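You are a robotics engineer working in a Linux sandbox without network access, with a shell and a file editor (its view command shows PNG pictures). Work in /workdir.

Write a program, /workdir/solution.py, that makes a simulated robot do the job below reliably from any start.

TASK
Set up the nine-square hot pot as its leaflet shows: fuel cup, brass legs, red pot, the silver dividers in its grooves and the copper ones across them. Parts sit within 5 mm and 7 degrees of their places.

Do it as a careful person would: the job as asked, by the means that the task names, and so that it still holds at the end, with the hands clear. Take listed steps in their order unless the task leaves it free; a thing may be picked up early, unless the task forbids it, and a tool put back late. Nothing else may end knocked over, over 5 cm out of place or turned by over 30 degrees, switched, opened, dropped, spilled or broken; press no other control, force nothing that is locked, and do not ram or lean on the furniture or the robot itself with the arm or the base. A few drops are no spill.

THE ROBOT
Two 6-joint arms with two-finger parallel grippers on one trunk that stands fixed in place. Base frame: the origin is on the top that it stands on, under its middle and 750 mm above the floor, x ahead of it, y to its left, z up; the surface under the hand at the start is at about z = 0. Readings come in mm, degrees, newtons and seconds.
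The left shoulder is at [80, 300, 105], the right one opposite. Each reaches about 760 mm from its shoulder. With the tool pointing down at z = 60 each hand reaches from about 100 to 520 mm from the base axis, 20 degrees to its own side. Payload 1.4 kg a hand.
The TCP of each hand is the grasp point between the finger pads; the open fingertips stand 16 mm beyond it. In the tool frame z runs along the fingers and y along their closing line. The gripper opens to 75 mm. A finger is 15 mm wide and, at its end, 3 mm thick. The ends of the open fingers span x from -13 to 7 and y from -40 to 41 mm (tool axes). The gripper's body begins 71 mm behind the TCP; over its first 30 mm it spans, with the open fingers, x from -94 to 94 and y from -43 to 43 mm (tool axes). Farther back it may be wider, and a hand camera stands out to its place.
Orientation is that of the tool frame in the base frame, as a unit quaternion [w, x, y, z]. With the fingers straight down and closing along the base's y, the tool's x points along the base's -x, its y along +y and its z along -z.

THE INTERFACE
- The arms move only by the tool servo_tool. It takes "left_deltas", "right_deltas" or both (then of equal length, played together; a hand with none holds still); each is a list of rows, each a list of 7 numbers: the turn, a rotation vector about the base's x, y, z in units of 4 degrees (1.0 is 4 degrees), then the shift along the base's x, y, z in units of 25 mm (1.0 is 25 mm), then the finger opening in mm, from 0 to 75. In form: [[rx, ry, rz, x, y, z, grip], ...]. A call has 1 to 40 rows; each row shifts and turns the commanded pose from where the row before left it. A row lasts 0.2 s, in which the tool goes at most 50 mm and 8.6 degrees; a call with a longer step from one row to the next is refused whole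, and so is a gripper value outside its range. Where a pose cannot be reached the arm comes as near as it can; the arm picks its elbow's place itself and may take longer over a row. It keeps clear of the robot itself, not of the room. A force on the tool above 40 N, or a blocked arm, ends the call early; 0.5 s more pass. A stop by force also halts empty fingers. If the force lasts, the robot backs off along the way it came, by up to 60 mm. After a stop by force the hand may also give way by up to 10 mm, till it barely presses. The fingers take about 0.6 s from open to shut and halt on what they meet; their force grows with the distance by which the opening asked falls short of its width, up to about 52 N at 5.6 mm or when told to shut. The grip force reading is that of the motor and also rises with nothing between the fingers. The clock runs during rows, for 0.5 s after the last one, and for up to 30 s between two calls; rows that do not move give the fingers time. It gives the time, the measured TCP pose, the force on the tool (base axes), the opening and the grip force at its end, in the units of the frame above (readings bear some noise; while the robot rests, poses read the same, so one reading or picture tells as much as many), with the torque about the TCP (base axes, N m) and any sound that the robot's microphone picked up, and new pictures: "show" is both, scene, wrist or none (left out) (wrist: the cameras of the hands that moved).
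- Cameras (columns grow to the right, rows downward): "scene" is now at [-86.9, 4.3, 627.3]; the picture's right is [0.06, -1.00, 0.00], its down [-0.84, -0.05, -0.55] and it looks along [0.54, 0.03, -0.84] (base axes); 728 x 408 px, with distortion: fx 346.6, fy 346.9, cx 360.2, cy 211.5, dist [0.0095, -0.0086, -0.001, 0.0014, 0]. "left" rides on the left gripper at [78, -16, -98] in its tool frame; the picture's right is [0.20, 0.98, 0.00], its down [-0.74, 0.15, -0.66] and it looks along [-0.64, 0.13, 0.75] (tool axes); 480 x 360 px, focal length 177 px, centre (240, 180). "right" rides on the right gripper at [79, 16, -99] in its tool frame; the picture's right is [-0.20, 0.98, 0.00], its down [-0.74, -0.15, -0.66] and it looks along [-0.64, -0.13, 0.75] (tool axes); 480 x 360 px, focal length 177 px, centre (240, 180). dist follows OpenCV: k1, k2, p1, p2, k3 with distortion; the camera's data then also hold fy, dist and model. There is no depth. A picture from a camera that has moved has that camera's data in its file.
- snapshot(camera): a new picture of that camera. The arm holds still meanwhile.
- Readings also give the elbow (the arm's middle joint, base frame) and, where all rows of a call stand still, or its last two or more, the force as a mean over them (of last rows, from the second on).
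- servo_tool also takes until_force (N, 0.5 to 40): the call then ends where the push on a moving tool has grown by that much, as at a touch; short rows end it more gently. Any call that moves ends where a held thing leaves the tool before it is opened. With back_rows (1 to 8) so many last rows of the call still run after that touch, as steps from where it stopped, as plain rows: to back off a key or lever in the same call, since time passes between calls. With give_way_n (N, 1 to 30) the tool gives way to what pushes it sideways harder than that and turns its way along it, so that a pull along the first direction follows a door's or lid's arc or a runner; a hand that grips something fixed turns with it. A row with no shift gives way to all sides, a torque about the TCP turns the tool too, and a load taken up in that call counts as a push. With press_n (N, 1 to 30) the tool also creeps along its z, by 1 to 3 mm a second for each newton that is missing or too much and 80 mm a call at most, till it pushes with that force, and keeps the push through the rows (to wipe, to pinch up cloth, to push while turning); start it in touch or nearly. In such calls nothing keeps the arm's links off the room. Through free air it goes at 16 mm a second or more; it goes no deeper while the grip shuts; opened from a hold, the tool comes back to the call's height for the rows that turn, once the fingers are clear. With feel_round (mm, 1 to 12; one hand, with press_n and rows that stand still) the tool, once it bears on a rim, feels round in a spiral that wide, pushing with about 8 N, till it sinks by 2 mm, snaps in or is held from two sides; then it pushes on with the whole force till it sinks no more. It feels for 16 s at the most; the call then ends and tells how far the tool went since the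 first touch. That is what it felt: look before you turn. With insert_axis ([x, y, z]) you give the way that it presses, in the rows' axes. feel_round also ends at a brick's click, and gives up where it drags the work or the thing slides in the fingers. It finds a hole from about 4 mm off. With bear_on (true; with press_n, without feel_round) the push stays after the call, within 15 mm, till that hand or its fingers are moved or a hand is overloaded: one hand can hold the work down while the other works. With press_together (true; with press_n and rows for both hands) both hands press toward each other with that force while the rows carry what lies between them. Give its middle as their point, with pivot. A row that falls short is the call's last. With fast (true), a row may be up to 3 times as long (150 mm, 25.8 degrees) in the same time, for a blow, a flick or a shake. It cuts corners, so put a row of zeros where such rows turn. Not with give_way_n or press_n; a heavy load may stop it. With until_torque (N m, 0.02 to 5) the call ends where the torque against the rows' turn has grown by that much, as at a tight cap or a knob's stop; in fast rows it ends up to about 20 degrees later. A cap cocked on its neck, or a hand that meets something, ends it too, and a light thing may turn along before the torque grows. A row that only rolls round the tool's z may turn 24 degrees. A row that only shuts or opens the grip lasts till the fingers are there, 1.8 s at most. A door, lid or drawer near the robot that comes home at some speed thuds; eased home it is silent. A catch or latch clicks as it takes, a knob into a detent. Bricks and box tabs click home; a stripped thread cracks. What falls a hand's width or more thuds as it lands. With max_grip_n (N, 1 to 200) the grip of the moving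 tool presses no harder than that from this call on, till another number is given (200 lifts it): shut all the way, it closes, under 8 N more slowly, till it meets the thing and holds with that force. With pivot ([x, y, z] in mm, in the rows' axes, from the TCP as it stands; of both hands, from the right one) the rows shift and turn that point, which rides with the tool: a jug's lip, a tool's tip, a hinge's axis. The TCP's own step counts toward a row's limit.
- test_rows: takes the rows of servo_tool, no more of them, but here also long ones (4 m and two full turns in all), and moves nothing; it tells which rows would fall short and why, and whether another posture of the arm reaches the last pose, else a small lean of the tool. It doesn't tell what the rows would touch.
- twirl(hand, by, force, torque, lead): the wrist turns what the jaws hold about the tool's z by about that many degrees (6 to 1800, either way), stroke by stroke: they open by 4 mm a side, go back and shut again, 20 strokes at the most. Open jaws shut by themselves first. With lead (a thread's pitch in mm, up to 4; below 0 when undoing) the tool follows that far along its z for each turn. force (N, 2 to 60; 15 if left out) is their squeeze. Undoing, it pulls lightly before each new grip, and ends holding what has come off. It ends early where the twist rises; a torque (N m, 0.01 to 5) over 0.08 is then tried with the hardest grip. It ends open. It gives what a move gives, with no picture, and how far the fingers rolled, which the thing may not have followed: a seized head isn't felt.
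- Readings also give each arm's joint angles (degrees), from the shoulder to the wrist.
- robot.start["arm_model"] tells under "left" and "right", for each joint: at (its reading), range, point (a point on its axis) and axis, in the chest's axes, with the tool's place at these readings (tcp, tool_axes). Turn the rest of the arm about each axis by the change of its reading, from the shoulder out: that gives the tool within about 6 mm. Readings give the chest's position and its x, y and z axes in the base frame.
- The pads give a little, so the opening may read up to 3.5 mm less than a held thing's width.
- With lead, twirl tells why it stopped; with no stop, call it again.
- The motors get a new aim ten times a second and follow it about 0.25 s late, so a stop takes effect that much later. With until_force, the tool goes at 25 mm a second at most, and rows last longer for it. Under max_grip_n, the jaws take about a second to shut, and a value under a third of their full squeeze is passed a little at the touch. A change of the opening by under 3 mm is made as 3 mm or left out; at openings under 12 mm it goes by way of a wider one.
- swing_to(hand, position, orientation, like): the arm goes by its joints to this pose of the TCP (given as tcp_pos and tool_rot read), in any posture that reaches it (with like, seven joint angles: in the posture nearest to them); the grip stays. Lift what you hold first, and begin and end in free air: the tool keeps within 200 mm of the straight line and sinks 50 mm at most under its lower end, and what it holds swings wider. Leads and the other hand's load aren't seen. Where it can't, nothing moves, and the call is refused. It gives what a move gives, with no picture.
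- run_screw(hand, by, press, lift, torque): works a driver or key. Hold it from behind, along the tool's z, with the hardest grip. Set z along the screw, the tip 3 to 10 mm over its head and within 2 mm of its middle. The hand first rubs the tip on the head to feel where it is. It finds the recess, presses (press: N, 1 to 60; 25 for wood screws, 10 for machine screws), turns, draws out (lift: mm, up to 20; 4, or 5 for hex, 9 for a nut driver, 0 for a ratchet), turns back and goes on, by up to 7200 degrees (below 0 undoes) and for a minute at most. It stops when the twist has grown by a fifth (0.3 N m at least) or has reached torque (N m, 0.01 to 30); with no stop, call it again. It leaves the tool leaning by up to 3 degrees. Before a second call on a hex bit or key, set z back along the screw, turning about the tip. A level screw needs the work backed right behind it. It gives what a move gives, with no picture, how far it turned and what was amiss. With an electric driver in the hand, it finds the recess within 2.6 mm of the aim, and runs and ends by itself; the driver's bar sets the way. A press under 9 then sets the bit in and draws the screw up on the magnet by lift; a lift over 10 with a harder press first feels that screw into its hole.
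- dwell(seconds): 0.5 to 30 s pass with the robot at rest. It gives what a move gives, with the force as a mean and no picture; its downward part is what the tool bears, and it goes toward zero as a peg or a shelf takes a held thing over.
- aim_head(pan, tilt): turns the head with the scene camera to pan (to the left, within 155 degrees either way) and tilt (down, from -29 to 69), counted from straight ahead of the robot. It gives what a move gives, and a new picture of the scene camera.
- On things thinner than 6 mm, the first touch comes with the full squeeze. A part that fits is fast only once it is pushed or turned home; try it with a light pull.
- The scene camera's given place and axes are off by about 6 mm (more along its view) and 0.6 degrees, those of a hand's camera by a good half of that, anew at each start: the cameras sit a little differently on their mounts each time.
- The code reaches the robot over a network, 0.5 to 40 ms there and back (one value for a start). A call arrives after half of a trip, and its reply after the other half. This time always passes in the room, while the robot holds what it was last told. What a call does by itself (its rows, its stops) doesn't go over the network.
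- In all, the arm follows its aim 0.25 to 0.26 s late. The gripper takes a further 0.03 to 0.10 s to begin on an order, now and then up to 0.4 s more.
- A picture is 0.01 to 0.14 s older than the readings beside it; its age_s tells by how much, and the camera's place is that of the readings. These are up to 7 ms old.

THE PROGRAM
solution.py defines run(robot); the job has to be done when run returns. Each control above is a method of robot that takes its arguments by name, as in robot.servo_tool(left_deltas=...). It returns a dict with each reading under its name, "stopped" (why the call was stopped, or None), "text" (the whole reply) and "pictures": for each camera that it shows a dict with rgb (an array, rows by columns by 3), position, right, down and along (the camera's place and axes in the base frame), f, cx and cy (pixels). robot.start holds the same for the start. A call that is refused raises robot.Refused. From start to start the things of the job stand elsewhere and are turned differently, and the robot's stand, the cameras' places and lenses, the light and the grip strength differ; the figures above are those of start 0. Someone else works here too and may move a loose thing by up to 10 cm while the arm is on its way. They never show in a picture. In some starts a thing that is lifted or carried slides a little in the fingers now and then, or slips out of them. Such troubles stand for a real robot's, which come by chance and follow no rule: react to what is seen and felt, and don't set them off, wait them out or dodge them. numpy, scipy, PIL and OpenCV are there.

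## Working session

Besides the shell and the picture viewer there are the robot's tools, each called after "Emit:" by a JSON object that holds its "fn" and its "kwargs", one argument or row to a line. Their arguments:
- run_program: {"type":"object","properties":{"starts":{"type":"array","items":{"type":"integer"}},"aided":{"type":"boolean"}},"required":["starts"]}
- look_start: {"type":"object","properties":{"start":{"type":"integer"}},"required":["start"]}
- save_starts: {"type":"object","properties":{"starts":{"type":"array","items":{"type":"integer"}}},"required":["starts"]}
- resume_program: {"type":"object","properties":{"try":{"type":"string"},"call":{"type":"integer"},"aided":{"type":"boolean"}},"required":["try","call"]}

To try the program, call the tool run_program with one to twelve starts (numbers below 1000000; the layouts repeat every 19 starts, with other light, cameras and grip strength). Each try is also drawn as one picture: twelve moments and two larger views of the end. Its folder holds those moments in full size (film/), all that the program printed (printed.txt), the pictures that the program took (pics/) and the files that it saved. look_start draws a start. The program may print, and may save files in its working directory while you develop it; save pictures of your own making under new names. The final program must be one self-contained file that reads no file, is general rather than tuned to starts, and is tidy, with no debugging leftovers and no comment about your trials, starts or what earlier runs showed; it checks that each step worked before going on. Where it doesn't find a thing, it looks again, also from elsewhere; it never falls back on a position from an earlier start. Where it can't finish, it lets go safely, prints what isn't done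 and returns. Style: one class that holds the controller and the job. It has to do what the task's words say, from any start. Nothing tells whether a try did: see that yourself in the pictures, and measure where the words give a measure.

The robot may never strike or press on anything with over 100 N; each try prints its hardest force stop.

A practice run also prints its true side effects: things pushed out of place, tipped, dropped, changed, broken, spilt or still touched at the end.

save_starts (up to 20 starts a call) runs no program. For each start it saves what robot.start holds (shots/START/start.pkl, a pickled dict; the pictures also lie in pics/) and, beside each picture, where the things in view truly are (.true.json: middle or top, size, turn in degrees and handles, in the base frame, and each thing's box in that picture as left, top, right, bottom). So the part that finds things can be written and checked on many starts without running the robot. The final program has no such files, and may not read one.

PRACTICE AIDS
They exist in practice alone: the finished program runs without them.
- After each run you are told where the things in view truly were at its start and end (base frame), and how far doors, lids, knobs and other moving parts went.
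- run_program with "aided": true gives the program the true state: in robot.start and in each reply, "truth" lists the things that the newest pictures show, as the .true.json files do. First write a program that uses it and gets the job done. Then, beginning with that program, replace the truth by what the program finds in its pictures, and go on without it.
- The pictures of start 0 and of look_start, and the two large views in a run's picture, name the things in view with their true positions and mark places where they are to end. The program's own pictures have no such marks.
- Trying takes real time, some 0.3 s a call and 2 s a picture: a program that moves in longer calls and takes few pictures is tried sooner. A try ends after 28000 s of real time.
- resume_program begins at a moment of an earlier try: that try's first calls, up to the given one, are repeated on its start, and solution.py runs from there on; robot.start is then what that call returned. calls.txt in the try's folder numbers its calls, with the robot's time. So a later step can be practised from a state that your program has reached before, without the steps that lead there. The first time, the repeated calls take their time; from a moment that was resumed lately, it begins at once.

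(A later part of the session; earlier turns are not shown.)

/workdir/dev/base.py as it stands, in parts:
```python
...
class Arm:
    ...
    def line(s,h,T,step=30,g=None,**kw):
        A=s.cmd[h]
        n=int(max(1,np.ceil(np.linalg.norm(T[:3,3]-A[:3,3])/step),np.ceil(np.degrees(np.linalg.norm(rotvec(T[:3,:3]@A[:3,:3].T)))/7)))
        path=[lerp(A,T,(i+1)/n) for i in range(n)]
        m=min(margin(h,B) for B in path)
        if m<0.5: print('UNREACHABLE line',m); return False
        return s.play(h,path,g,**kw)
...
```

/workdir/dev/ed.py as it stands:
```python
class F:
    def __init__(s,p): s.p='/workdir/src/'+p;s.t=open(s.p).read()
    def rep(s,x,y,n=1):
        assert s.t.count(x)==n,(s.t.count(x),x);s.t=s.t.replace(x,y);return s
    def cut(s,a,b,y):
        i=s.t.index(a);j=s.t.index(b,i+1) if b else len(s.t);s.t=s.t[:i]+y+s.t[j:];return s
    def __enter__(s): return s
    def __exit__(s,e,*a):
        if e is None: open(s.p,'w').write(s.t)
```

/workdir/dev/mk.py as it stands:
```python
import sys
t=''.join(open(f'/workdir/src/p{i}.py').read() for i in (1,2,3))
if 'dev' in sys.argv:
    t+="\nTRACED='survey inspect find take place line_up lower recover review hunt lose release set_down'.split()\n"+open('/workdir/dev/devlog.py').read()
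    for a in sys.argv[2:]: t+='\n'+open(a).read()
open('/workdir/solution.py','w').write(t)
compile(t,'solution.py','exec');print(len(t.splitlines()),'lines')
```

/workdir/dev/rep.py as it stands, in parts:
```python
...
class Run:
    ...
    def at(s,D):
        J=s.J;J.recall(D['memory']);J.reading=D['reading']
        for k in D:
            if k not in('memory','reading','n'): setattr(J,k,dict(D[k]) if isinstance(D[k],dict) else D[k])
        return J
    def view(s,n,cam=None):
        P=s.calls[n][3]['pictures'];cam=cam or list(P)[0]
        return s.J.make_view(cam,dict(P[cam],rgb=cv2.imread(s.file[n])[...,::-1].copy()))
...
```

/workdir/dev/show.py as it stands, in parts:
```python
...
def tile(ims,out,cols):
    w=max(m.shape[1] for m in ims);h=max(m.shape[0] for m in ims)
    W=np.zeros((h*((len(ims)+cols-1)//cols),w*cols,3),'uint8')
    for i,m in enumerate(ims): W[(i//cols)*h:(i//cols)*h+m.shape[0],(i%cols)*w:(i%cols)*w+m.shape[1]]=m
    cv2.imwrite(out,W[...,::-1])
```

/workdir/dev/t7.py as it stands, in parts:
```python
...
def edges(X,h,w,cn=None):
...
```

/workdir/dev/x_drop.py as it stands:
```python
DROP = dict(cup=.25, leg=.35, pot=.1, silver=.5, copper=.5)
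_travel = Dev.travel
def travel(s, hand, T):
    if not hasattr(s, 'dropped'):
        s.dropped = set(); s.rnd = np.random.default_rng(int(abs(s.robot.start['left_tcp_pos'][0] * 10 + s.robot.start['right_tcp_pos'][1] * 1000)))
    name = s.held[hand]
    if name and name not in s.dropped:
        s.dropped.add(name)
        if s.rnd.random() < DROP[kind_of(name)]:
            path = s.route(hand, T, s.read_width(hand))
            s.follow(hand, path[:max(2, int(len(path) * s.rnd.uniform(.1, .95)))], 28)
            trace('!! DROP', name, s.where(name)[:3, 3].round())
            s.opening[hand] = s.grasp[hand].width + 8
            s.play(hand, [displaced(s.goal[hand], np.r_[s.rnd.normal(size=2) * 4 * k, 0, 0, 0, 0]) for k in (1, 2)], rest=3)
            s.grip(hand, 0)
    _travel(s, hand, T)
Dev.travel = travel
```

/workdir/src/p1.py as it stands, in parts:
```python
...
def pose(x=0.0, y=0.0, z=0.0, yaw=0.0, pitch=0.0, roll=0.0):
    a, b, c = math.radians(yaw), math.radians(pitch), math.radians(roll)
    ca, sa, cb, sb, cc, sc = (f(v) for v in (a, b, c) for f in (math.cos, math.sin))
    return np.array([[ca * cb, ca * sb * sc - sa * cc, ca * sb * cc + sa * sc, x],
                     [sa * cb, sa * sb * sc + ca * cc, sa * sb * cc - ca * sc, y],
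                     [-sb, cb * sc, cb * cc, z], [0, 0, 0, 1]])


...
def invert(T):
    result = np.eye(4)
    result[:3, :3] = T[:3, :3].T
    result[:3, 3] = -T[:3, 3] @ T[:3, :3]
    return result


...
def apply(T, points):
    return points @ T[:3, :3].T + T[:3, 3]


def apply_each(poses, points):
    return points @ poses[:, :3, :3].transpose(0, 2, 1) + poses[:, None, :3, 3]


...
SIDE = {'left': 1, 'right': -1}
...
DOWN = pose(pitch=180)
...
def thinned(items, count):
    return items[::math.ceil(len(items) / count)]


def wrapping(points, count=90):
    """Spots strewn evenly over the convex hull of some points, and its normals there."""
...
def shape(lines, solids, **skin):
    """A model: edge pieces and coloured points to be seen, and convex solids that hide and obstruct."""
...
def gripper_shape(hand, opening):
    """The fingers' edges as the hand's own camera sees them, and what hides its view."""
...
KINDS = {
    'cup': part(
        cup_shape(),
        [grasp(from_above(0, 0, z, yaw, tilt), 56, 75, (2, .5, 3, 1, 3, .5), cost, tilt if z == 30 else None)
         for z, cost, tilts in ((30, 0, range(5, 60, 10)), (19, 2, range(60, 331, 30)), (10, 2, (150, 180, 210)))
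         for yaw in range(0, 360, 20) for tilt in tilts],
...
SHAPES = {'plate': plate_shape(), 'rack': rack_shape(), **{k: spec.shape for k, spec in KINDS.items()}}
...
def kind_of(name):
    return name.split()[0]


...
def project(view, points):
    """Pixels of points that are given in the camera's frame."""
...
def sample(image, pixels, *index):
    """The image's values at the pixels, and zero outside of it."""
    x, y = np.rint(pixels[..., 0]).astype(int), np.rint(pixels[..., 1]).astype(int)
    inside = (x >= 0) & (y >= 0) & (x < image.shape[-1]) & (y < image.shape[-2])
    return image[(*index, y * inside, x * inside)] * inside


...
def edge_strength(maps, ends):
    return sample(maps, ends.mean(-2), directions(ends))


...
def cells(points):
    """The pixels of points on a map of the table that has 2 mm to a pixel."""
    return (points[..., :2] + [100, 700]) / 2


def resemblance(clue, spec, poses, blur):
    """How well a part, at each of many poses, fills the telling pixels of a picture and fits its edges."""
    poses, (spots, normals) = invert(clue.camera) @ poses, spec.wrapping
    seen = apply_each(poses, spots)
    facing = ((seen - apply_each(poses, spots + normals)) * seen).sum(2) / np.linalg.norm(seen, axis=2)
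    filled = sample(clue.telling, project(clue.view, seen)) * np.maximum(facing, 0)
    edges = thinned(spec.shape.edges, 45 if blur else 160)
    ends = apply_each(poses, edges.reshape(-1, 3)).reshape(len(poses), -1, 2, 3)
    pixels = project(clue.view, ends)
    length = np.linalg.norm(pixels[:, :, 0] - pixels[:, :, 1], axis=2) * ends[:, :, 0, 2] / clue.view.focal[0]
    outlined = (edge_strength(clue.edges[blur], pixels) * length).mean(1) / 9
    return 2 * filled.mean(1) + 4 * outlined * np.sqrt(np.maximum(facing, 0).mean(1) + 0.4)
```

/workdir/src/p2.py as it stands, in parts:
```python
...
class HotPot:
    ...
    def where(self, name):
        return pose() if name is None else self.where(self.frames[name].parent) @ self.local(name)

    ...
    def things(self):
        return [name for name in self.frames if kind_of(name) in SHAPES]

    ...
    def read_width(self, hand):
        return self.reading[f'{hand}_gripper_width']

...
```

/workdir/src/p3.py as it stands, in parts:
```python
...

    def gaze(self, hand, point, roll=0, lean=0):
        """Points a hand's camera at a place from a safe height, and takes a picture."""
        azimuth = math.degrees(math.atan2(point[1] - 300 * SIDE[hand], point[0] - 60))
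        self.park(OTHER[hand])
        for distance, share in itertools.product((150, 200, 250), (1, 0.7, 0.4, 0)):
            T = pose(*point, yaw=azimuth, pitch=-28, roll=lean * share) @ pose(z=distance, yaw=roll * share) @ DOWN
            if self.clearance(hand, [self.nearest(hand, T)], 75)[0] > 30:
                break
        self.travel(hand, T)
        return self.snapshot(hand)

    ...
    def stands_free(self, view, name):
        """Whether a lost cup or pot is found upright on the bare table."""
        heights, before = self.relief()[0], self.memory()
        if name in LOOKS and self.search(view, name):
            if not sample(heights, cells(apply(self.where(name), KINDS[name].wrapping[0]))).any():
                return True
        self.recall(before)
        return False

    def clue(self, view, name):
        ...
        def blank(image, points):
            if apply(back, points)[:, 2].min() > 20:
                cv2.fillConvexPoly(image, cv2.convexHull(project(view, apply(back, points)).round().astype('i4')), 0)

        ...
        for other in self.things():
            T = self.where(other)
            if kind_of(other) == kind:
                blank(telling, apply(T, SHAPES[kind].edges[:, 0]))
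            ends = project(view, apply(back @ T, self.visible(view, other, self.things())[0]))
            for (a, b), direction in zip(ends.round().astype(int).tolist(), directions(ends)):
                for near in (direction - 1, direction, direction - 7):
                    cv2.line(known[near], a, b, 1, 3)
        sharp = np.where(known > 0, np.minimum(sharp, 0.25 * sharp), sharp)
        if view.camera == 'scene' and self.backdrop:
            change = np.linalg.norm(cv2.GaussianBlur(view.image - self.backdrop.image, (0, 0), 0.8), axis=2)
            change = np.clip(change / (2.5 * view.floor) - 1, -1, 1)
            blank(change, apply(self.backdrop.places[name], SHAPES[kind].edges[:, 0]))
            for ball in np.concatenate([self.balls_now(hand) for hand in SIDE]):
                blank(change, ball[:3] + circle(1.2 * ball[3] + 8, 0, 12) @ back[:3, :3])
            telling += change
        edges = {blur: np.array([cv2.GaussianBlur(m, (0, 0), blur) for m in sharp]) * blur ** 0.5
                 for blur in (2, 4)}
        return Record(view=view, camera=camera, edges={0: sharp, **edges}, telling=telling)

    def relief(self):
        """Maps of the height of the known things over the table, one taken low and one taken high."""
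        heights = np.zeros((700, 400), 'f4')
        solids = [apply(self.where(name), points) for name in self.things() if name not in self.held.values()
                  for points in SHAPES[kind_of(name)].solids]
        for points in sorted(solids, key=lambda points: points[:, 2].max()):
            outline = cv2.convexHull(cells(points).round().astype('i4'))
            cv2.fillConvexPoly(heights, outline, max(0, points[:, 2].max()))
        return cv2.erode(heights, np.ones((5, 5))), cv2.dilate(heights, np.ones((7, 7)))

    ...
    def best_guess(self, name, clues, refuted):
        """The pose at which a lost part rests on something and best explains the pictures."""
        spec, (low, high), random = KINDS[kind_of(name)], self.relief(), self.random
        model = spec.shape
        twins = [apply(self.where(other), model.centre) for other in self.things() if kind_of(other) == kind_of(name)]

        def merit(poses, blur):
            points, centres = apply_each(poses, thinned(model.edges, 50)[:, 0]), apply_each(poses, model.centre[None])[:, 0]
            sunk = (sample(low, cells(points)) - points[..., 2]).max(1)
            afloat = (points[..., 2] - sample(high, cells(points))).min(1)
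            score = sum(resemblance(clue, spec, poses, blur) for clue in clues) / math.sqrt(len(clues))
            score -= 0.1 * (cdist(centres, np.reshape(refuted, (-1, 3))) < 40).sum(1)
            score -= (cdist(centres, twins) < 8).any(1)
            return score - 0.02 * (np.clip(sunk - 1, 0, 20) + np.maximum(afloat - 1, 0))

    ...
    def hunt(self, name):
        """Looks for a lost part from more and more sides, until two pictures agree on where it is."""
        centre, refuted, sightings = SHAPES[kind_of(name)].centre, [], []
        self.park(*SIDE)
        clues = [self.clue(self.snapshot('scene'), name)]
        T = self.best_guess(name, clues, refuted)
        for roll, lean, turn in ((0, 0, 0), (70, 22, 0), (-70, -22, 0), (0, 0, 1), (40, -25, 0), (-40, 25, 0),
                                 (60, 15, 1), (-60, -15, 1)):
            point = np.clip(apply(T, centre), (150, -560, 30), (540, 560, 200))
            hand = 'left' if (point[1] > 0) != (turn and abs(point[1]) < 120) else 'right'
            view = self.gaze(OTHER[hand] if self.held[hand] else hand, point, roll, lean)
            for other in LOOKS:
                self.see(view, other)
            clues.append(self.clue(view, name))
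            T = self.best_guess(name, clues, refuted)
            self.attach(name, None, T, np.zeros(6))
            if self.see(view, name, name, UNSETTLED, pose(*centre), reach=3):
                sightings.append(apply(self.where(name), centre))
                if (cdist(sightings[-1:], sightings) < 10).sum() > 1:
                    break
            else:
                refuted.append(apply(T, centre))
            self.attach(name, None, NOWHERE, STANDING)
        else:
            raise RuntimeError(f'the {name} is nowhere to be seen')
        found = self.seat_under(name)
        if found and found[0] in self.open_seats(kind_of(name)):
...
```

View /workdir/dev/a.png

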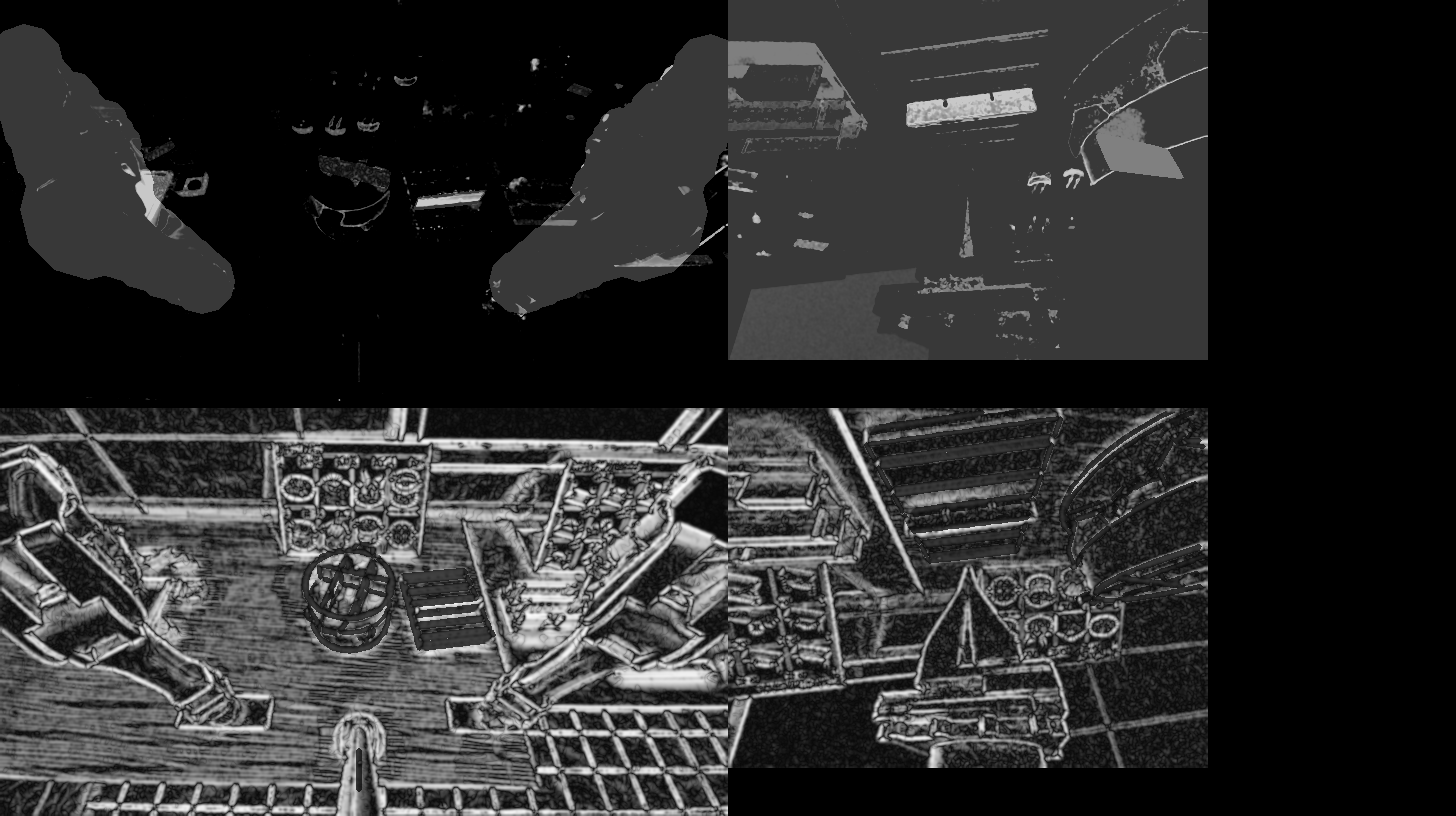

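```bash
cd /workdir; cat > dev/e_5.py <<'E'
import sys;sys.path.insert(0,'/workdir/dev')
from ed import F
with F('p1.py') as f:
    f.cut('def resemblance(',None,'''def skyline(heights, eye):
    """For each cell of a map of heights, the height above which a point there is seen from the eye."""
    (x, y), result = cells(eye), np.zeros_like(heights)
    for t in np.arange(0.01, 0.6, 0.004):
        nearer = cv2.warpAffine(heights, np.array([[1 - t, 0, t * x], [0, 1 - t, t * y]]), heights.shape[::-1],
                                flags=cv2.WARP_INVERSE_MAP | cv2.INTER_NEAREST)
        result = np.maximum(result, (nearer - t * eye[2]) / (1 - t))
    return result


def resemblance(clues, spec, poses, blur):
    """How well a part, at each of many poses, fills the telling pixels of pictures and fits their edges."""
    spots = apply_each(poses, spec.wrapping[0])
    normals = spec.wrapping[1] @ poses[:, :3, :3].transpose(0, 2, 1)
    ends = apply_each(poses, thinned(spec.shape.edges, 45 if blur else 160).reshape(-1, 3))
    ends = ends.reshape(len(poses), -1, 2, 3)
    score = 0
    for clue in clues:
        spot_shows, edge_shows = (points[..., 2] > sample(clue.skyline, cells(points)) - 2
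                                  for points in (spots, ends.mean(2)))
        rays = clue.camera[:3, 3] - spots
        facing = np.maximum((rays * normals).sum(2), 0) / np.linalg.norm(rays, axis=2)
        filled = sample(clue.telling, project(clue.view, apply(invert(clue.camera), spots))) * facing
        seen = apply(invert(clue.camera), ends)
        pixels = project(clue.view, seen)
        length = np.linalg.norm(pixels[:, :, 0] - pixels[:, :, 1], axis=2) * seen[:, :, 0, 2] / clue.view.focal[0]
        outlined = edge_strength(clue.edges[blur], pixels) * np.clip(length / 9, 0, 1.5)
        score += (2 * (filled * spot_shows).mean(1)
                  + 4 * (outlined * edge_shows).mean(1) * np.sqrt(facing.mean(1) + 0.4))
    return score / math.sqrt(len(clues))


''')
with F('p3.py') as f:
    f.rep('''            score = sum(resemblance(clue, spec, poses, blur) for clue in clues) / math.sqrt(len(clues))
''','''            score = resemblance(clues, spec, poses, blur)
            score -= 0.15 * np.square((centres - self.lost[name][:3, 3])[:, :2] / 200).sum(1)
''')
    f.rep('''        return Record(view=view, camera=camera, edges={0: sharp, **edges}, telling=telling)''','''        return Record(view=view, camera=camera, edges={0: sharp, **edges}, telling=telling,
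                      skyline=skyline(self.relief(), camera[:3, 3]))''')
    f.rep('''        """Maps of the height of the known things over the table, one taken low and one taken high."""''','''        """A map of the height of the known things over the table."""''')
    f.rep("        return cv2.erode(heights, np.ones((5, 5))), cv2.dilate(heights, np.ones((7, 7)))","        return heights")
    f.rep("self.relief()[0]","self.relief()")
    f.rep('''        spec, (low, high), random = KINDS[kind_of(name)], self.relief(), self.random
        model = spec.shape
''','''        spec, heights, random = KINDS[kind_of(name)], self.relief(), self.random
        model, low, high = spec.shape, cv2.erode(heights, np.ones((5, 5))), cv2.dilate(heights, np.ones((7, 7)))
''')
    f.rep('''        sharp = np.where(known > 0''','''        if view.camera in SIDE:
            for finger in gripper_shape(view.camera, self.read_width(view.camera)).solids[1:]:
                blank(telling, apply(self.where(view.camera), finger))
        sharp = np.where(known > 0''')
    f.rep('''                if (cdist(sightings[-1:], sightings) < 10).sum() > 1:''','''                if len(clues) > 3 and (cdist(sightings[-1:], sightings) < 8).sum() > 1:''')
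E
python dev/e_5.py; python dev/q.py
```

```text
[ 305.1 -230.3   69.7] [-0.4 -0.5 -0.8] 5.233071327209473
plate True pot True cup False rack True [ 300.9 -225.9   49.5] [-0. -0.  1.] 9.046793937683105
{'share': np.float64(0.7411662406485791), 'amount': np.float64(66.33421305202215), 'surprise': 1.026110016466452} [ 300.5 -227.4   48.6]
plate True pot True cup True rack True [ 303.3 -230.8   48. ] [ 0.  0. -1.] 12.974884748458862
{'share': np.float64(0.8051159086632153), 'amount': np.float64(44.077335715250406), 'surprise': 2.198785067231124} [ 302.6 -232.7   42.6]
```

```bash
cd /workdir; cat >> dev/q.py <<'E'
A=J.backdrop.places[name];spec=KINDS['copper']
for c in clues: print(c.camera[:3,3],np.round(resemblance([c],spec,np.array([A,T]),0),2).tolist())
ims=[]
for c in clues:
    for P in (A,T):
        im=cv2.resize((255*(c.view.rgb/255.)**.7).astype('uint8'),None,fx=3,fy=3,interpolation=cv2.INTER_CUBIC)
        U=project(c.view,apply(invert(c.camera)@P,spec.shape.edges))
        for a,b in U: cv2.line(im,tuple(int(x) for x in (a+.5)*3),tuple(int(x) for x in (b+.5)*3),(0,255,0),1)
        m=project(c.view,apply(invert(c.camera)@A,spec.shape.centre)).astype(int)*3
        ims.append(im[max(0,m[1]-120):m[1]+120,max(0,m[0]-280):m[0]+280])
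tile(ims,'dev/a.png',2)
E
python dev/q.py | tail -3
```

```text
[-93.4   5.3 631.6] [0.29, 0.68]
[ 131.3 -263.6  222.3] [0.49, 0.69]
[  64.7 -323.3  224.1] [0.44, 0.36]
```

View /workdir/dev/a.png

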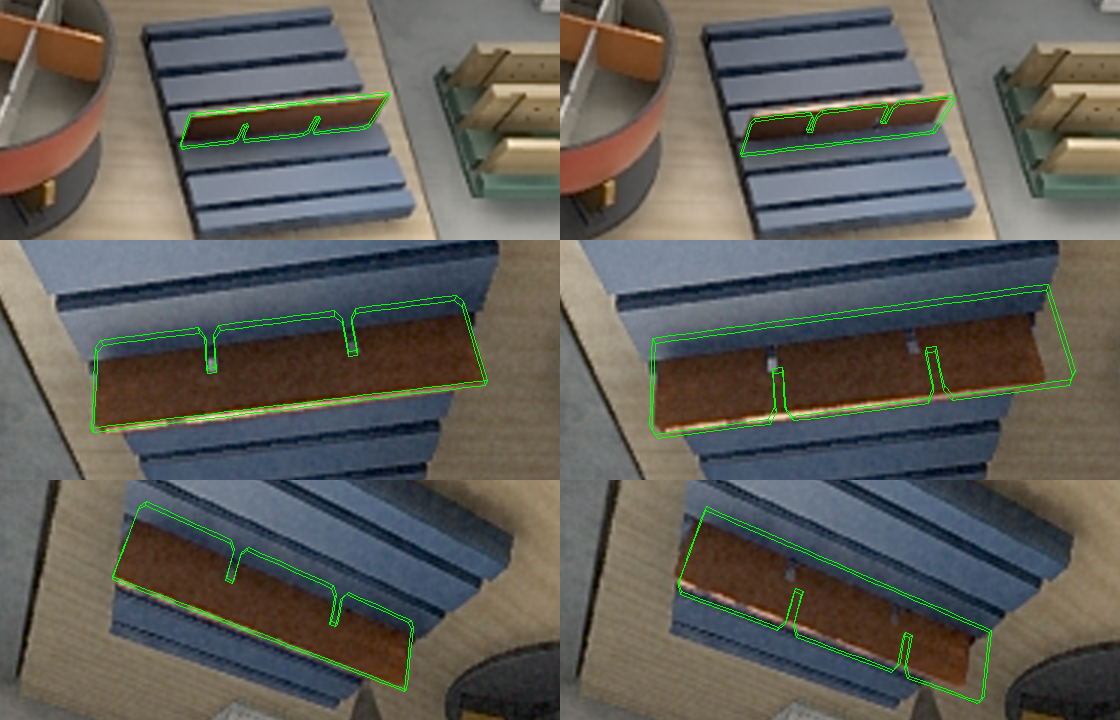

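```bash
cd /workdir; cat > dev/e_6.py <<'E'
import sys;sys.path.insert(0,'/workdir/dev')
from ed import F
with F('p3.py') as f:
    f.rep("        sharp = np.where(known > 0, np.minimum(sharp, 0.25 * sharp), sharp)\n","")
    f.rep('''            telling += change
''','''            telling += change
        sharp *= np.clip(1.5 * cv2.dilate(cv2.blur(telling, (3, 3)), np.ones((5, 5))) + 0.7 - 0.5 * known, 0.1, 1)
''')
with F('p1.py') as f:
    f.rep("score += (2 * (filled","score += (3 * (filled")
E
python dev/e_6.py; python dev/q.py | tail -8; python dev/mk.py dev dev/x_drop.py
```

```text
[ 298.9 -225.5   66. ] [-0.4 -0.7 -0.6] 5.200343370437622
plate True pot True cup False rack True [ 312.9 -230.6   44.9] [-0.  -0.2  1. ] 9.306726455688477
{'share': np.float64(0.9381067484101072), 'amount': np.float64(46.80257895315836), 'surprise': 2.0056234966440503} [ 315.7 -232.    40.6]
plate True pot True cup True rack True [ 313.3 -232.7   44.5] [-0.  -0.2  1. ] 13.163690567016602
{'share': np.float64(0.9382294432354248), 'amount': np.float64(47.13917804174041), 'surprise': 1.3734778451755778} [ 314.  -233.3   42.8]
[-93.4   5.3 631.6] [0.46, 0.98]
[ 131.3 -263.6  222.3] [0.75, 1.05]
[  64.7 -323.3  224.1] [0.68, 1.0]
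1894 lines
```

```bash
cd /workdir; cat > dev/e_7.py <<'E'
import sys;sys.path.insert(0,'/workdir/dev')
from ed import F
with F('p3.py') as f:
    f.rep("+ 0.7 - 0.5 * known, 0.1, 1)","+ 0.7, 0.1, 1) * (1 - 0.6 * known)")
with F('p1.py') as f:
    f.rep("+ 4 * (outlined * edge_shows).mean(1) * np.sqrt(facing.mean(1) + 0.4))","+ 4 * (outlined * edge_shows).mean(1) * np.sqrt(facing.mean(1) + 0.4)\n                  / np.maximum(edge_shows.mean(1), 0.6))")
E
python dev/e_7.py; python dev/q.py | tail -8; python dev/mk.py dev dev/x_drop.py
```

```text
[ 314.4 -231.9   33.9] [ 0.  -0.1  1. ] 5.406487464904785
plate True pot True cup False rack True [ 316.2 -232.1   37.5] [-0.  -0.1  1. ] 8.673671245574951
{'share': np.float64(0.9943952664543116), 'amount': np.float64(42.14124130642173), 'surprise': 1.237730917541635} [ 318.1 -232.7   35.2]
plate True pot True cup True rack True [ 318.5 -233.2   33.2] [ 0.  -0.1  1. ] 12.856530666351318
{'share': np.float64(0.8503316232769016), 'amount': np.float64(35.31190707471109), 'surprise': 0.6317316527882988} [ 319.  -233.6   33.7]
[-93.4   5.3 631.6] [0.55, 0.8]
[ 131.3 -263.6  222.3] [0.86, 0.83]
[  64.7 -323.3  224.1] [0.8, 1.11]
1895 lines
```

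```bash
cd /workdir; cat > dev/e_8.py <<'E'
import sys;sys.path.insert(0,'/workdir/dev')
from ed import F
with F('p3.py') as f:
    f.rep("def gaze(self, hand, point, roll=0, lean=0):","def gaze(self, hand, point, roll=0, lean=0, tilt=28):")
    f.rep("T = pose(*point, yaw=azimuth, pitch=-28, roll=lean * share) @ pose(z=distance, yaw=roll * share) @ DOWN",
          "T = (pose(*point, yaw=azimuth, pitch=(28 - tilt) * share - 28, roll=lean * share)\n                 @ pose(z=distance, yaw=roll * share) @ DOWN)")
    f.rep('''        for roll, lean, turn in ((0, 0, 0), (70, 22, 0), (-70, -22, 0), (0, 0, 1), (40, -25, 0), (-40, 25, 0),
                                 (60, 15, 1), (-60, -15, 1)):
''','''        for *aim, turn in ((0, 0, -15, 0), (75, 25, 10, 0), (-75, -25, 10, 0), (0, 0, 28, 1), (40, -25, -5, 0),
                           (-40, 25, -5, 0), (60, 15, 15, 1), (-60, -15, 15, 1)):
''')
    f.rep("else hand, point, roll, lean)","else hand, point, *aim)")
E
python dev/e_8.py; python dev/mk.py dev dev/x_drop.py
```

```text
1896 lines
```

Emit:
{"fn": "run_program", "kwargs": {
  "starts": [0,3,5,8],
  "aided": true
}}

```text
start 0: the program ran to its end; ended at 563 s after 199 calls; force stops 0; side effects: none; picture: runs/011_start0/film.png
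truly, at the start (base frame, mm): cast iron stove plate middle [300.0, 35.0, 14.0], turned -116.0 degrees; fuel cup middle [482.0, 125.0, 19.0], turned 88.0 degrees; brass stove leg middle [445.0, -276.0, 54.0], turned -89.0 degrees; brass stove leg middle [443.0, -184.0, 54.0], turned -89.0 degrees; brass stove leg middle [488.0, -275.0, 54.0], turned -89.0 degrees; brass stove leg middle [486.0, -183.0, 54.0], turned -89.0 degrees; red hot pot middle [338.0, 314.0, 32.0], turned -3.0 degrees; silver divider middle [299.0, -233.0, 34.0], turned -89.0 degrees; silver divider middle [334.0, -232.0, 34.0], turned -89.0 degrees; copper divider middle [369.0, -231.0, 34.0], turned -89.0 degrees; copper divider middle [404.0, -231.0, 34.0], turned -89.0 degrees; blue drying rack middle [393.0, -231.0, 11.0], turned -89.0 degrees; end board middle [294.0, -445.0, 24.0], turned -90.0 degrees; square dish middle [387.0, 478.0, 14.0], turned -84.0 degrees; grooved side board middle [390.0, -495.0, 29.0], turned -90.0 degrees; grooved side board middle [342.0, -495.0, 29.0], turned -90.0 degrees
truly, at the end (base frame, mm): cast iron stove plate middle [300.0, 35.0, 14.0], turned -116.0 degrees; fuel cup middle [301.0, 35.0, 31.0], turned -58.0 degrees; brass stove leg middle [326.0, -38.0, 58.0], turned -71.0 degrees; brass stove leg middle [438.0, -184.0, 54.0], turned -89.0 degrees; brass stove leg middle [456.0, -204.0, 63.0], turned -87.0 degrees; brass stove leg middle [486.0, -183.0, 54.0], turned -88.0 degrees; red hot pot middle [338.0, 314.0, 32.0], turned -3.0 degrees; silver divider middle [299.0, -233.0, 34.0], turned -89.0 degrees; silver divider middle [334.0, -232.0, 34.0], turned -89.0 degrees; copper divider middle [369.0, -231.0, 34.0], turned -89.0 degrees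; copper divider middle [404.0, -231.0, 34.0], turned -89.0 degrees; end board middle [294.0, -445.0, 24.0], turned -90.0 degrees; small triangular dish middle [257.0, 492.0, 14.0], turned -170.0 degrees; grooved side board middle [342.0, -495.0, 29.0], turned -90.0 degrees; end board middle [294.0, -545.0, 24.0], turned -90.0 degrees; green drying rack middle [342.0, -495.0, 1.0], turned -90.0 degrees
!! DROP leg 2 [252.  56.  95.]
Trouble: a part has slipped out.
!! found leg 2 at [268.   2.  43.] tilt 77 true [269.0, 3.0, 42.0] tilt 78  cpu 47
!! DROP leg 4 [ 477. -193.  136.]
Trouble: a part has slipped out.
!! found leg 4 at [ 458. -190.   79.] tilt 94 true [456.0, -204.0, 63.0] tilt 31  cpu 70
Trouble: no hand can bring the leg to its place.
Trouble: no hand can bring the leg to its place.
Trouble: no hand can bring the leg to its place.
Trouble: no hand can bring the leg to its place.
Trouble: no hand can bring the leg to its place.
Trouble: no hand can bring the leg to its place.
Trouble: no hand can bring the leg to its place.
Trouble: no hand can bring the leg to its place.
Trouble: no hand can bring the leg to its place.
Trouble: no hand can bring the leg to its place.
Trouble: no hand can bring the leg to its place.
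Trouble: no hand can bring the leg to its place.
Not in place: pot, silver 1, silver 2, copper 1, copper 2, leg 1, leg 3, leg 4
cpu 192.881328826 calls 199 t 562.5

start 3: the program ran to its end; ended at 949 s after 441 calls; force stops 0; side effects: none; picture: runs/011_start3/film.png
truly, at the start (base frame, mm): cast iron stove plate middle [213.0, -10.0, 14.0], turned -32.0 degrees; fuel cup middle [432.0, 23.0, 19.0], turned 83.0 degrees; brass stove leg middle [377.0, -314.0, 54.0], turned -88.0 degrees; brass stove leg middle [374.0, -222.0, 54.0], turned -88.0 degrees; brass stove leg middle [420.0, -313.0, 54.0], turned -88.0 degrees; brass stove leg middle [417.0, -221.0, 54.0], turned -88.0 degrees; red hot pot middle [331.0, 266.0, 32.0], turned 2.0 degrees; silver divider middle [231.0, -272.0, 34.0], turned -88.0 degrees; silver divider middle [266.0, -271.0, 34.0], turned -88.0 degrees; copper divider middle [301.0, -270.0, 34.0], turned -88.0 degrees; copper divider middle [336.0, -269.0, 34.0], turned -88.0 degrees; blue drying rack middle [325.0, -269.0, 11.0], turned -88.0 degrees; square dish middle [337.0, 428.0, 14.0], turned -84.0 degrees; small triangular dish middle [447.0, 480.0, 14.0], turned -82.0 degrees; end board middle [244.0, -495.0, 24.0], turned -90.0 degrees; grooved side board middle [340.0, -545.0, 29.0], turned -90.0 degrees
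truly, at the end (base frame, mm): cast iron stove plate middle [213.0, -10.0, 14.0], turned -32.0 degrees; brass stove leg middle [196.0, 65.0, 58.0], turned 102.0 degrees; brass stove leg middle [138.0, -27.0, 58.0], turned -168.0 degrees; red hot pot middle [215.0, -11.0, 120.0], turned -32.0 degrees; silver divider middle [232.0, 17.0, 118.0], turned -32.0 degrees; silver divider middle [197.0, -39.0, 118.0], turned -32.0 degrees; copper divider middle [243.0, -28.0, 118.0], turned -122.0 degrees; copper divider middle [186.0, 7.0, 118.0], turned 58.0 degrees; end board middle [244.0, -495.0, 24.0], turned -90.0 degrees; grooved side board middle [292.0, -545.0, 29.0], turned -90.0 degrees; small triangular dish middle [207.0, 442.0, 14.0], turned -170.0 degrees; grooved side board middle [340.0, -545.0, 29.0], turned -90.0 degrees; green drying rack middle [292.0, -545.0, 1.0], turned -90.0 degrees; square dish middle [337.0, 428.0, 14.0], turned -84.0 degrees; end board middle [244.0, -595.0, 24.0], turned -90.0 degrees; lacquer tray middle [267.0, 615.0, 9.0], turned -90.0 degrees
!! DROP leg 1 [ 382. -218.   93.]
Trouble: a part has slipped out.
!! found leg 1 at [ 382. -222.   55.] tilt 0 true [374.0, -221.0, 54.0] tilt 0  cpu 47
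!! DROP leg 3 [ 427. -216.   62.]
Trouble: a part has slipped out.
!! found leg 3 at [ 438. -229.   51.] tilt 21 true [417.0, -220.0, 54.0] tilt 0  cpu 48
Trouble: the leg 3 is not where it was.
!! found leg 3 at [ 436. -230.   48.] tilt 14 true [417.0, -220.0, 54.0] tilt 0  cpu 47
The hot pot is set up.
cpu 196.096694879 calls 441 t 949.3

start 5: the program ran to its end; ended at 1026 s after 430 calls; force stops 0; side effects: none; picture: runs/011_start5/film.png
truly, at the start (base frame, mm): cast iron stove plate middle [329.0, 70.0, 14.0], turned -88.0 degrees; fuel cup middle [484.0, 108.0, 19.0], turned 103.0 degrees; brass stove leg middle [407.0, -214.0, 54.0], turned -74.0 degrees; brass stove leg middle [382.0, -126.0, 54.0], turned -74.0 degrees; brass stove leg middle [448.0, -202.0, 54.0], turned -74.0 degrees; brass stove leg middle [423.0, -114.0, 54.0], turned -74.0 degrees; red hot pot middle [323.0, 310.0, 32.0], turned 5.0 degrees; silver divider middle [255.0, -210.0, 34.0], turned -74.0 degrees; silver divider middle [289.0, -200.0, 34.0], turned -74.0 degrees; copper divider middle [322.0, -190.0, 34.0], turned -74.0 degrees; copper divider middle [356.0, -181.0, 34.0], turned -74.0 degrees; blue drying rack middle [345.0, -184.0, 11.0], turned -74.0 degrees; end board middle [294.0, -445.0, 24.0], turned -90.0 degrees; square dish middle [387.0, 478.0, 14.0], turned -84.0 degrees; grooved side board middle [390.0, -495.0, 29.0], turned -90.0 degrees; grooved side board middle [342.0, -495.0, 29.0], turned -90.0 degrees
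truly, at the end (base frame, mm): cast iron stove plate middle [329.0, 70.0, 14.0], turned -88.0 degrees; brass stove leg middle [272.0, 123.0, 58.0], turned 136.0 degrees; brass stove leg middle [276.0, 14.0, 58.0], turned -134.0 degrees; red hot pot middle [327.0, 71.0, 120.0], turned 0.0 degrees; silver divider middle [326.0, 104.0, 118.0], turned 1.0 degrees; silver divider middle [326.0, 38.0, 118.0], turned 0.0 degrees; copper divider middle [325.0, -189.0, 34.0], turned -74.0 degrees; copper divider middle [356.0, -180.0, 34.0], turned -74.0 degrees; small triangular dish middle [257.0, 492.0, 14.0], turned -170.0 degrees; end board middle [294.0, -445.0, 24.0], turned -90.0 degrees; square dish middle [387.0, 478.0, 14.0], turned -84.0 degrees; grooved side board middle [342.0, -495.0, 29.0], turned -90.0 degrees; end board middle [294.0, -545.0, 24.0], turned -90.0 degrees; ribbed drain board middle [177.0, -500.0, -1.0], turned -86.0 degrees; grooved side board middle [390.0, -495.0, 29.0], turned -90.0 degrees; green drying rack middle [342.0, -495.0, 1.0], turned -90.0 degrees
!! DROP leg 4 [ 440. -130.   44.]
!! DROP silver 2 [267. -92. 175.]
Trouble: a part has slipped out.
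!! found silver 2 at [259. -86.  26.] tilt 87 true [262.0, -85.0, 26.0] tilt 88  cpu 50
Trouble: the right arm stopped short: held back.
!! DROP copper 2 [ 354. -178.  107.]
Trouble: a part has slipped out.
!! found copper 2 at [ 336. -184.   40.] tilt 53 true [325.0, -189.0, 34.0] tilt 6  cpu 78
Trouble: no hand can bring the copper to its place.
Trouble: no hand can bring the copper to its place.
Trouble: no hand can bring the copper to its place.
Trouble: no hand can bring the copper to its place.
Trouble: no hand can bring the copper to its place.
Trouble: no hand can bring the copper to its place.
Trouble: no hand can bring the copper to its place.
Trouble: no hand can bring the copper to its place.
Trouble: no hand can bring the copper to its place.
Trouble: no hand can bring the copper to its place.
Trouble: no hand can bring the copper to its place.
Not in place: copper 1, copper 2
cpu 310.83809644 calls 430 t 1025.7

start 8: the program ran to its end; ended at 1112 s after 412 calls; force stops 1, the hardest at 47 N; side effects: none; picture: runs/011_start8/film.png
truly, at the start (base frame, mm): cast iron stove plate middle [249.0, 38.0, 14.0], turned 173.0 degrees; fuel cup middle [444.0, 32.0, 19.0], turned -14.0 degrees; brass stove leg middle [351.0, -250.0, 54.0], turned -79.0 degrees; brass stove leg middle [334.0, -160.0, 54.0], turned -79.0 degrees; brass stove leg middle [393.0, -242.0, 54.0], turned -79.0 degrees; brass stove leg middle [376.0, -152.0, 54.0], turned -79.0 degrees; red hot pot middle [386.0, 284.0, 32.0], turned -2.0 degrees; silver divider middle [200.0, -232.0, 34.0], turned -79.0 degrees; silver divider middle [235.0, -226.0, 34.0], turned -79.0 degrees; copper divider middle [269.0, -219.0, 34.0], turned -79.0 degrees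; copper divider middle [303.0, -213.0, 34.0], turned -79.0 degrees; blue drying rack middle [292.0, -215.0, 11.0], turned -79.0 degrees; square dish middle [387.0, 478.0, 14.0], turned -84.0 degrees; end board middle [294.0, -445.0, 24.0], turned -90.0 degrees; grooved side board middle [390.0, -495.0, 29.0], turned -90.0 degrees; grooved side board middle [342.0, -495.0, 29.0], turned -90.0 degrees
truly, at the end (base frame, mm): cast iron stove plate middle [249.0, 38.0, 14.0], turned 173.0 degrees; brass stove leg middle [201.0, 99.0, 58.0], turned 128.0 degrees; brass stove leg middle [188.0, -10.0, 58.0], turned -142.0 degrees; red hot pot middle [247.0, 38.0, 120.0], turned -6.0 degrees; silver divider middle [244.0, 6.0, 118.0], turned -6.0 degrees; silver divider middle [272.0, -152.0, 40.0], turned -79.0 degrees; copper divider middle [267.0, -220.0, 34.0], turned -79.0 degrees; copper divider middle [306.0, -212.0, 34.0], turned -79.0 degrees; end board middle [294.0, -445.0, 24.0], turned -90.0 degrees; grooved side board middle [341.0, -496.0, 29.0], turned -90.0 degrees; end board middle [294.0, -545.0, 24.0], turned -90.0 degrees; small triangular dish middle [257.0, 492.0, 14.0], turned -170.0 degrees; green drying rack middle [342.0, -495.0, 1.0], turned -90.0 degrees; ribbed drain board middle [177.0, -500.0, -1.0], turned -86.0 degrees; grooved side board middle [390.0, -495.0, 29.0], turned -90.0 degrees; square dish middle [387.0, 478.0, 14.0], turned -84.0 degrees
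!! DROP leg 2 [189.  14.  93.]
Trouble: a part has slipped out.
!! found leg 2 at [106.  68.  11.] tilt 99 true [114.0, 66.0, 10.0] tilt 99  cpu 47
Trouble: the leg 2 is not seen in its seat.
!! found leg 2 at [193. 102.  58.] tilt 0 true [201.0, 99.0, 58.0] tilt 0 seated cpu 48
!! DROP leg 4 [ 374. -236.   92.]
Trouble: a part has slipped out.
!! found leg 4 at [ 376. -241.   68.] tilt 1 true [377.0, -246.0, 68.0] tilt 0  cpu 47
!! DROP leg 3 [ 372. -141.   92.]
Trouble: a part has slipped out.
!! found leg 3 at [ 371. -141.   55.] tilt 0 true [375.0, -148.0, 54.0] tilt 0  cpu 51
!! DROP pot [375. 292. 105.]
Trouble: a part has slipped out.
!! DROP silver 2 [ 266. -150.  173.]
Trouble: a part has slipped out.
!! found silver 2 at [ 414. -379.    1.] tilt 87 true [272.0, -152.0, 40.0] tilt 43  cpu 92
   #396 STOPPED stopped in row 3 (right hand): the force on the tool passed its limit at 47 N (the readings are from after the stop); the commanded pose is now the measured one
Trouble: the right arm stopped short: stopped in row 3 (right hand): the force on the tool passed its limit at 47 N (the readings are from after the stop); the commanded pose is now the measured one.
Trouble: no hand can bring the silver to its place.
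Trouble: no hand can bring the silver to its place.
Trouble: no hand can bring the silver to its place.
Trouble: no hand can bring the silver to its place.
Trouble: no hand can bring the silver to its place.
Trouble: no hand can bring the silver to its place.
Trouble: no hand can bring the silver to its place.
Not in place: silver 2, copper 1, copper 2
cpu 397.517328679 calls 412 t 1111.5
```

```bash
cd /workdir; cat > dev/hcase.py <<'E'
# offline replays of the hunts in logs
exec(open('/workdir/dev/rep.py').read().split("if __name__")[0])
import glob,time
KEY=dict(cup='fuel cup',leg='stove leg',pot='red hot pot',silver='silver',copper='copper',plate='stove plate',rack='blue drying')
def cases(pattern):
    out=[]
    for d in sorted(glob.glob('/workdir/runs/'+pattern)):
        R=Run(d);cur=None
        for e in R.log:
            if e['kind']=='hunt': cur=Record(R=R,name=e['a'][0],guesses=[],id=f"{d.split('/')[-1]}#{e['before']['n']}");out.append(cur)
            if e['kind']=='guess': cur.guesses.append(e)
    return [c for c in out if c.guesses]
def gauge(c):
    "my frame from the true one"
    R=c.R;e=[e for e in R.log if e['kind']=='take'][0];J=R.at(e['before']);tr=R.calls[[n for n in sorted(R.file) if 'scene' in R.calls[n][3]['pictures'] and n<=e['before']['n']][-1]][3]['truth']
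    A=[];B=[]
    for name in J.things():
        k=kind_of(name);m=apply(J.where(name),SHAPES[k].centre);ts=[t['centre'] for t in tr if KEY[k] in t['name']]
        if ts and k!='rack':
            t=min(ts,key=lambda t:np.linalg.norm(t-m))
            if np.linalg.norm(t-m)<16: A.append(t);B.append(m)
    A=np.array(A);B=np.array(B);a=A[:,:2]-A[:,:2].mean(0);b=B[:,:2]-B[:,:2].mean(0)
    yaw=np.degrees(np.arctan2((a[:,0]*b[:,1]-a[:,1]*b[:,0]).sum(),(a*b).sum()))
    return pose(*B[:,:2].mean(0))@pose(yaw=yaw)@pose(*-A[:,:2].mean(0))
def truth(c):
    G=gauge(c);R=c.R;g=c.guesses[-1];J=R.at(g['before']);k=kind_of(c.name)
    ts={tuple(t['centre']):t for n,_ in g['clues'] for t in R.calls[n][3]['truth'] if KEY[k] in t['name']}
    twins=[apply(J.where(o),SHAPES[k].centre) for o in J.things() if kind_of(o)==k]
    ts=sorted(ts.values(),key=lambda t:-cdist([apply(G,np.array(t['centre']))],twins).min())
    if not ts: return None,None
    return apply(G,np.array(ts[0]['centre'])),ts[0]
def clues(c,k=None):
    R=c.R;out=[]
    for g in c.guesses[:k]:
        J=R.at(g['before']);J.backdrop=g['backdrop'] and Record(image=R.view(g['backdrop'][0]).image,places=g['backdrop'][1])
        out.append(J.clue(R.view(g['clues'][-1][0]),c.name))
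    return J,out
def draw(c,C,poses,point,sc=2,w=90,h=70,maps=True):
    ims=[];spec=KINDS[kind_of(c.name)]
    for cl in C:
        m=project(cl.view,apply(invert(cl.camera),point));z=sc*(1.6 if cl.view.camera=='scene' else 1)
        M=np.array([[z,0,w*sc-z*m[0]],[0,z,h*sc-z*m[1]]]);S=(2*w*sc,2*h*sc)
        im=cv2.warpAffine((255*(cl.view.rgb/255.)**.7).astype('uint8'),M,S,flags=cv2.INTER_CUBIC)
        for P,col in zip(poses,((0,255,0),(255,0,255))):
            for a,b in project(cl.view,apply(invert(cl.camera)@P,spec.shape.edges))@M[:,:2].T+M[:,2]: cv2.line(im,tuple(int(x) for x in a*.8+b*.2),tuple(int(x) for x in b*.8+a*.2),col,1)
        ims.append(im)
        if maps:
            t=np.clip(128+120*cl.telling,0,255);e=np.clip(600*cl.edges[0].max(0),0,255)
            ims.append(cv2.warpAffine(np.dstack([t,np.maximum(t*.8,e),t]).astype('uint8'),M,S))
    return ims
E
cat > dev/q.py <<'E'
exec(open('/workdir/dev/hcase.py').read())
CS=cases('011*')
for i,c in enumerate(CS):
    p,t=truth(c);k=kind_of(c.name)
    print(i,c.id,c.name,p,t['tilt'],'|',*[f"{np.linalg.norm(apply(g['T'],SHAPES[k].centre)-p):.0f}/{np.degrees(np.arccos(np.clip(g['T'][2,2],-1,1))):.0f}" for g in c.guesses])
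ims=[]
for i in map(int,sys.argv[1:]):
    c=CS[i];J,C=clues(c,4);im=draw(c,C,[c.guesses[-1]['T']],truth(c)[0]);ims+=im[::2]+im[1::2]
if ims: tile(ims,'dev/a.png',4)
E
python dev/q.py 1 3
```

```text
0 011_start0#81 leg 2 [267.4   0.9  42. ] 78 | 3/80 2/79 1/77 1/77
1 011_start0#165 leg 4 [ 452.3 -208.    63. ] 31 | 22/86 28/65 22/86 22/94 25/95
2 011_start3#114 leg 1 [ 381.8 -221.5   54. ] 0 | 4/5 2/1 2/1 2/1
3 011_start3#166 leg 3 [ 424.8 -220.4   54. ] 0 | 26/7 15/17 13/16 13/16
4 011_start3#183 leg 3 [ 424.8 -220.4   54. ] 0 | 19/12 16/15 15/17 15/15
5 011_start5#271 silver 2 [259.  -84.1  26. ] 88 | 7/76 2/89 2/89 2/89
6 011_start5#378 copper 2 [ 354.3 -177.8   34. ] 0 | 13/77 1/1 12/78 14/68 17/55
7 011_start8#78 leg 2 [106.1  66.9  10. ] 99 | 4/99 3/105 2/97 2/100
8 011_start8#131 leg 2 [192.3 101.9  58. ] 0 | 43/94 3/5 1/3 1/3
9 011_start8#159 leg 4 [ 376.  -239.1   68. ] 0 | 40/85 2/1 1/0 2/0
10 011_start8#214 leg 3 [ 371.8 -141.2   54. ] 0 | 54/95 2/1 1/2 1/3
11 011_start8#379 silver 2 [ 268.9 -147.5   40. ] 43 | 59/110 66/95 1/46 280/94 272/93 277/92
```

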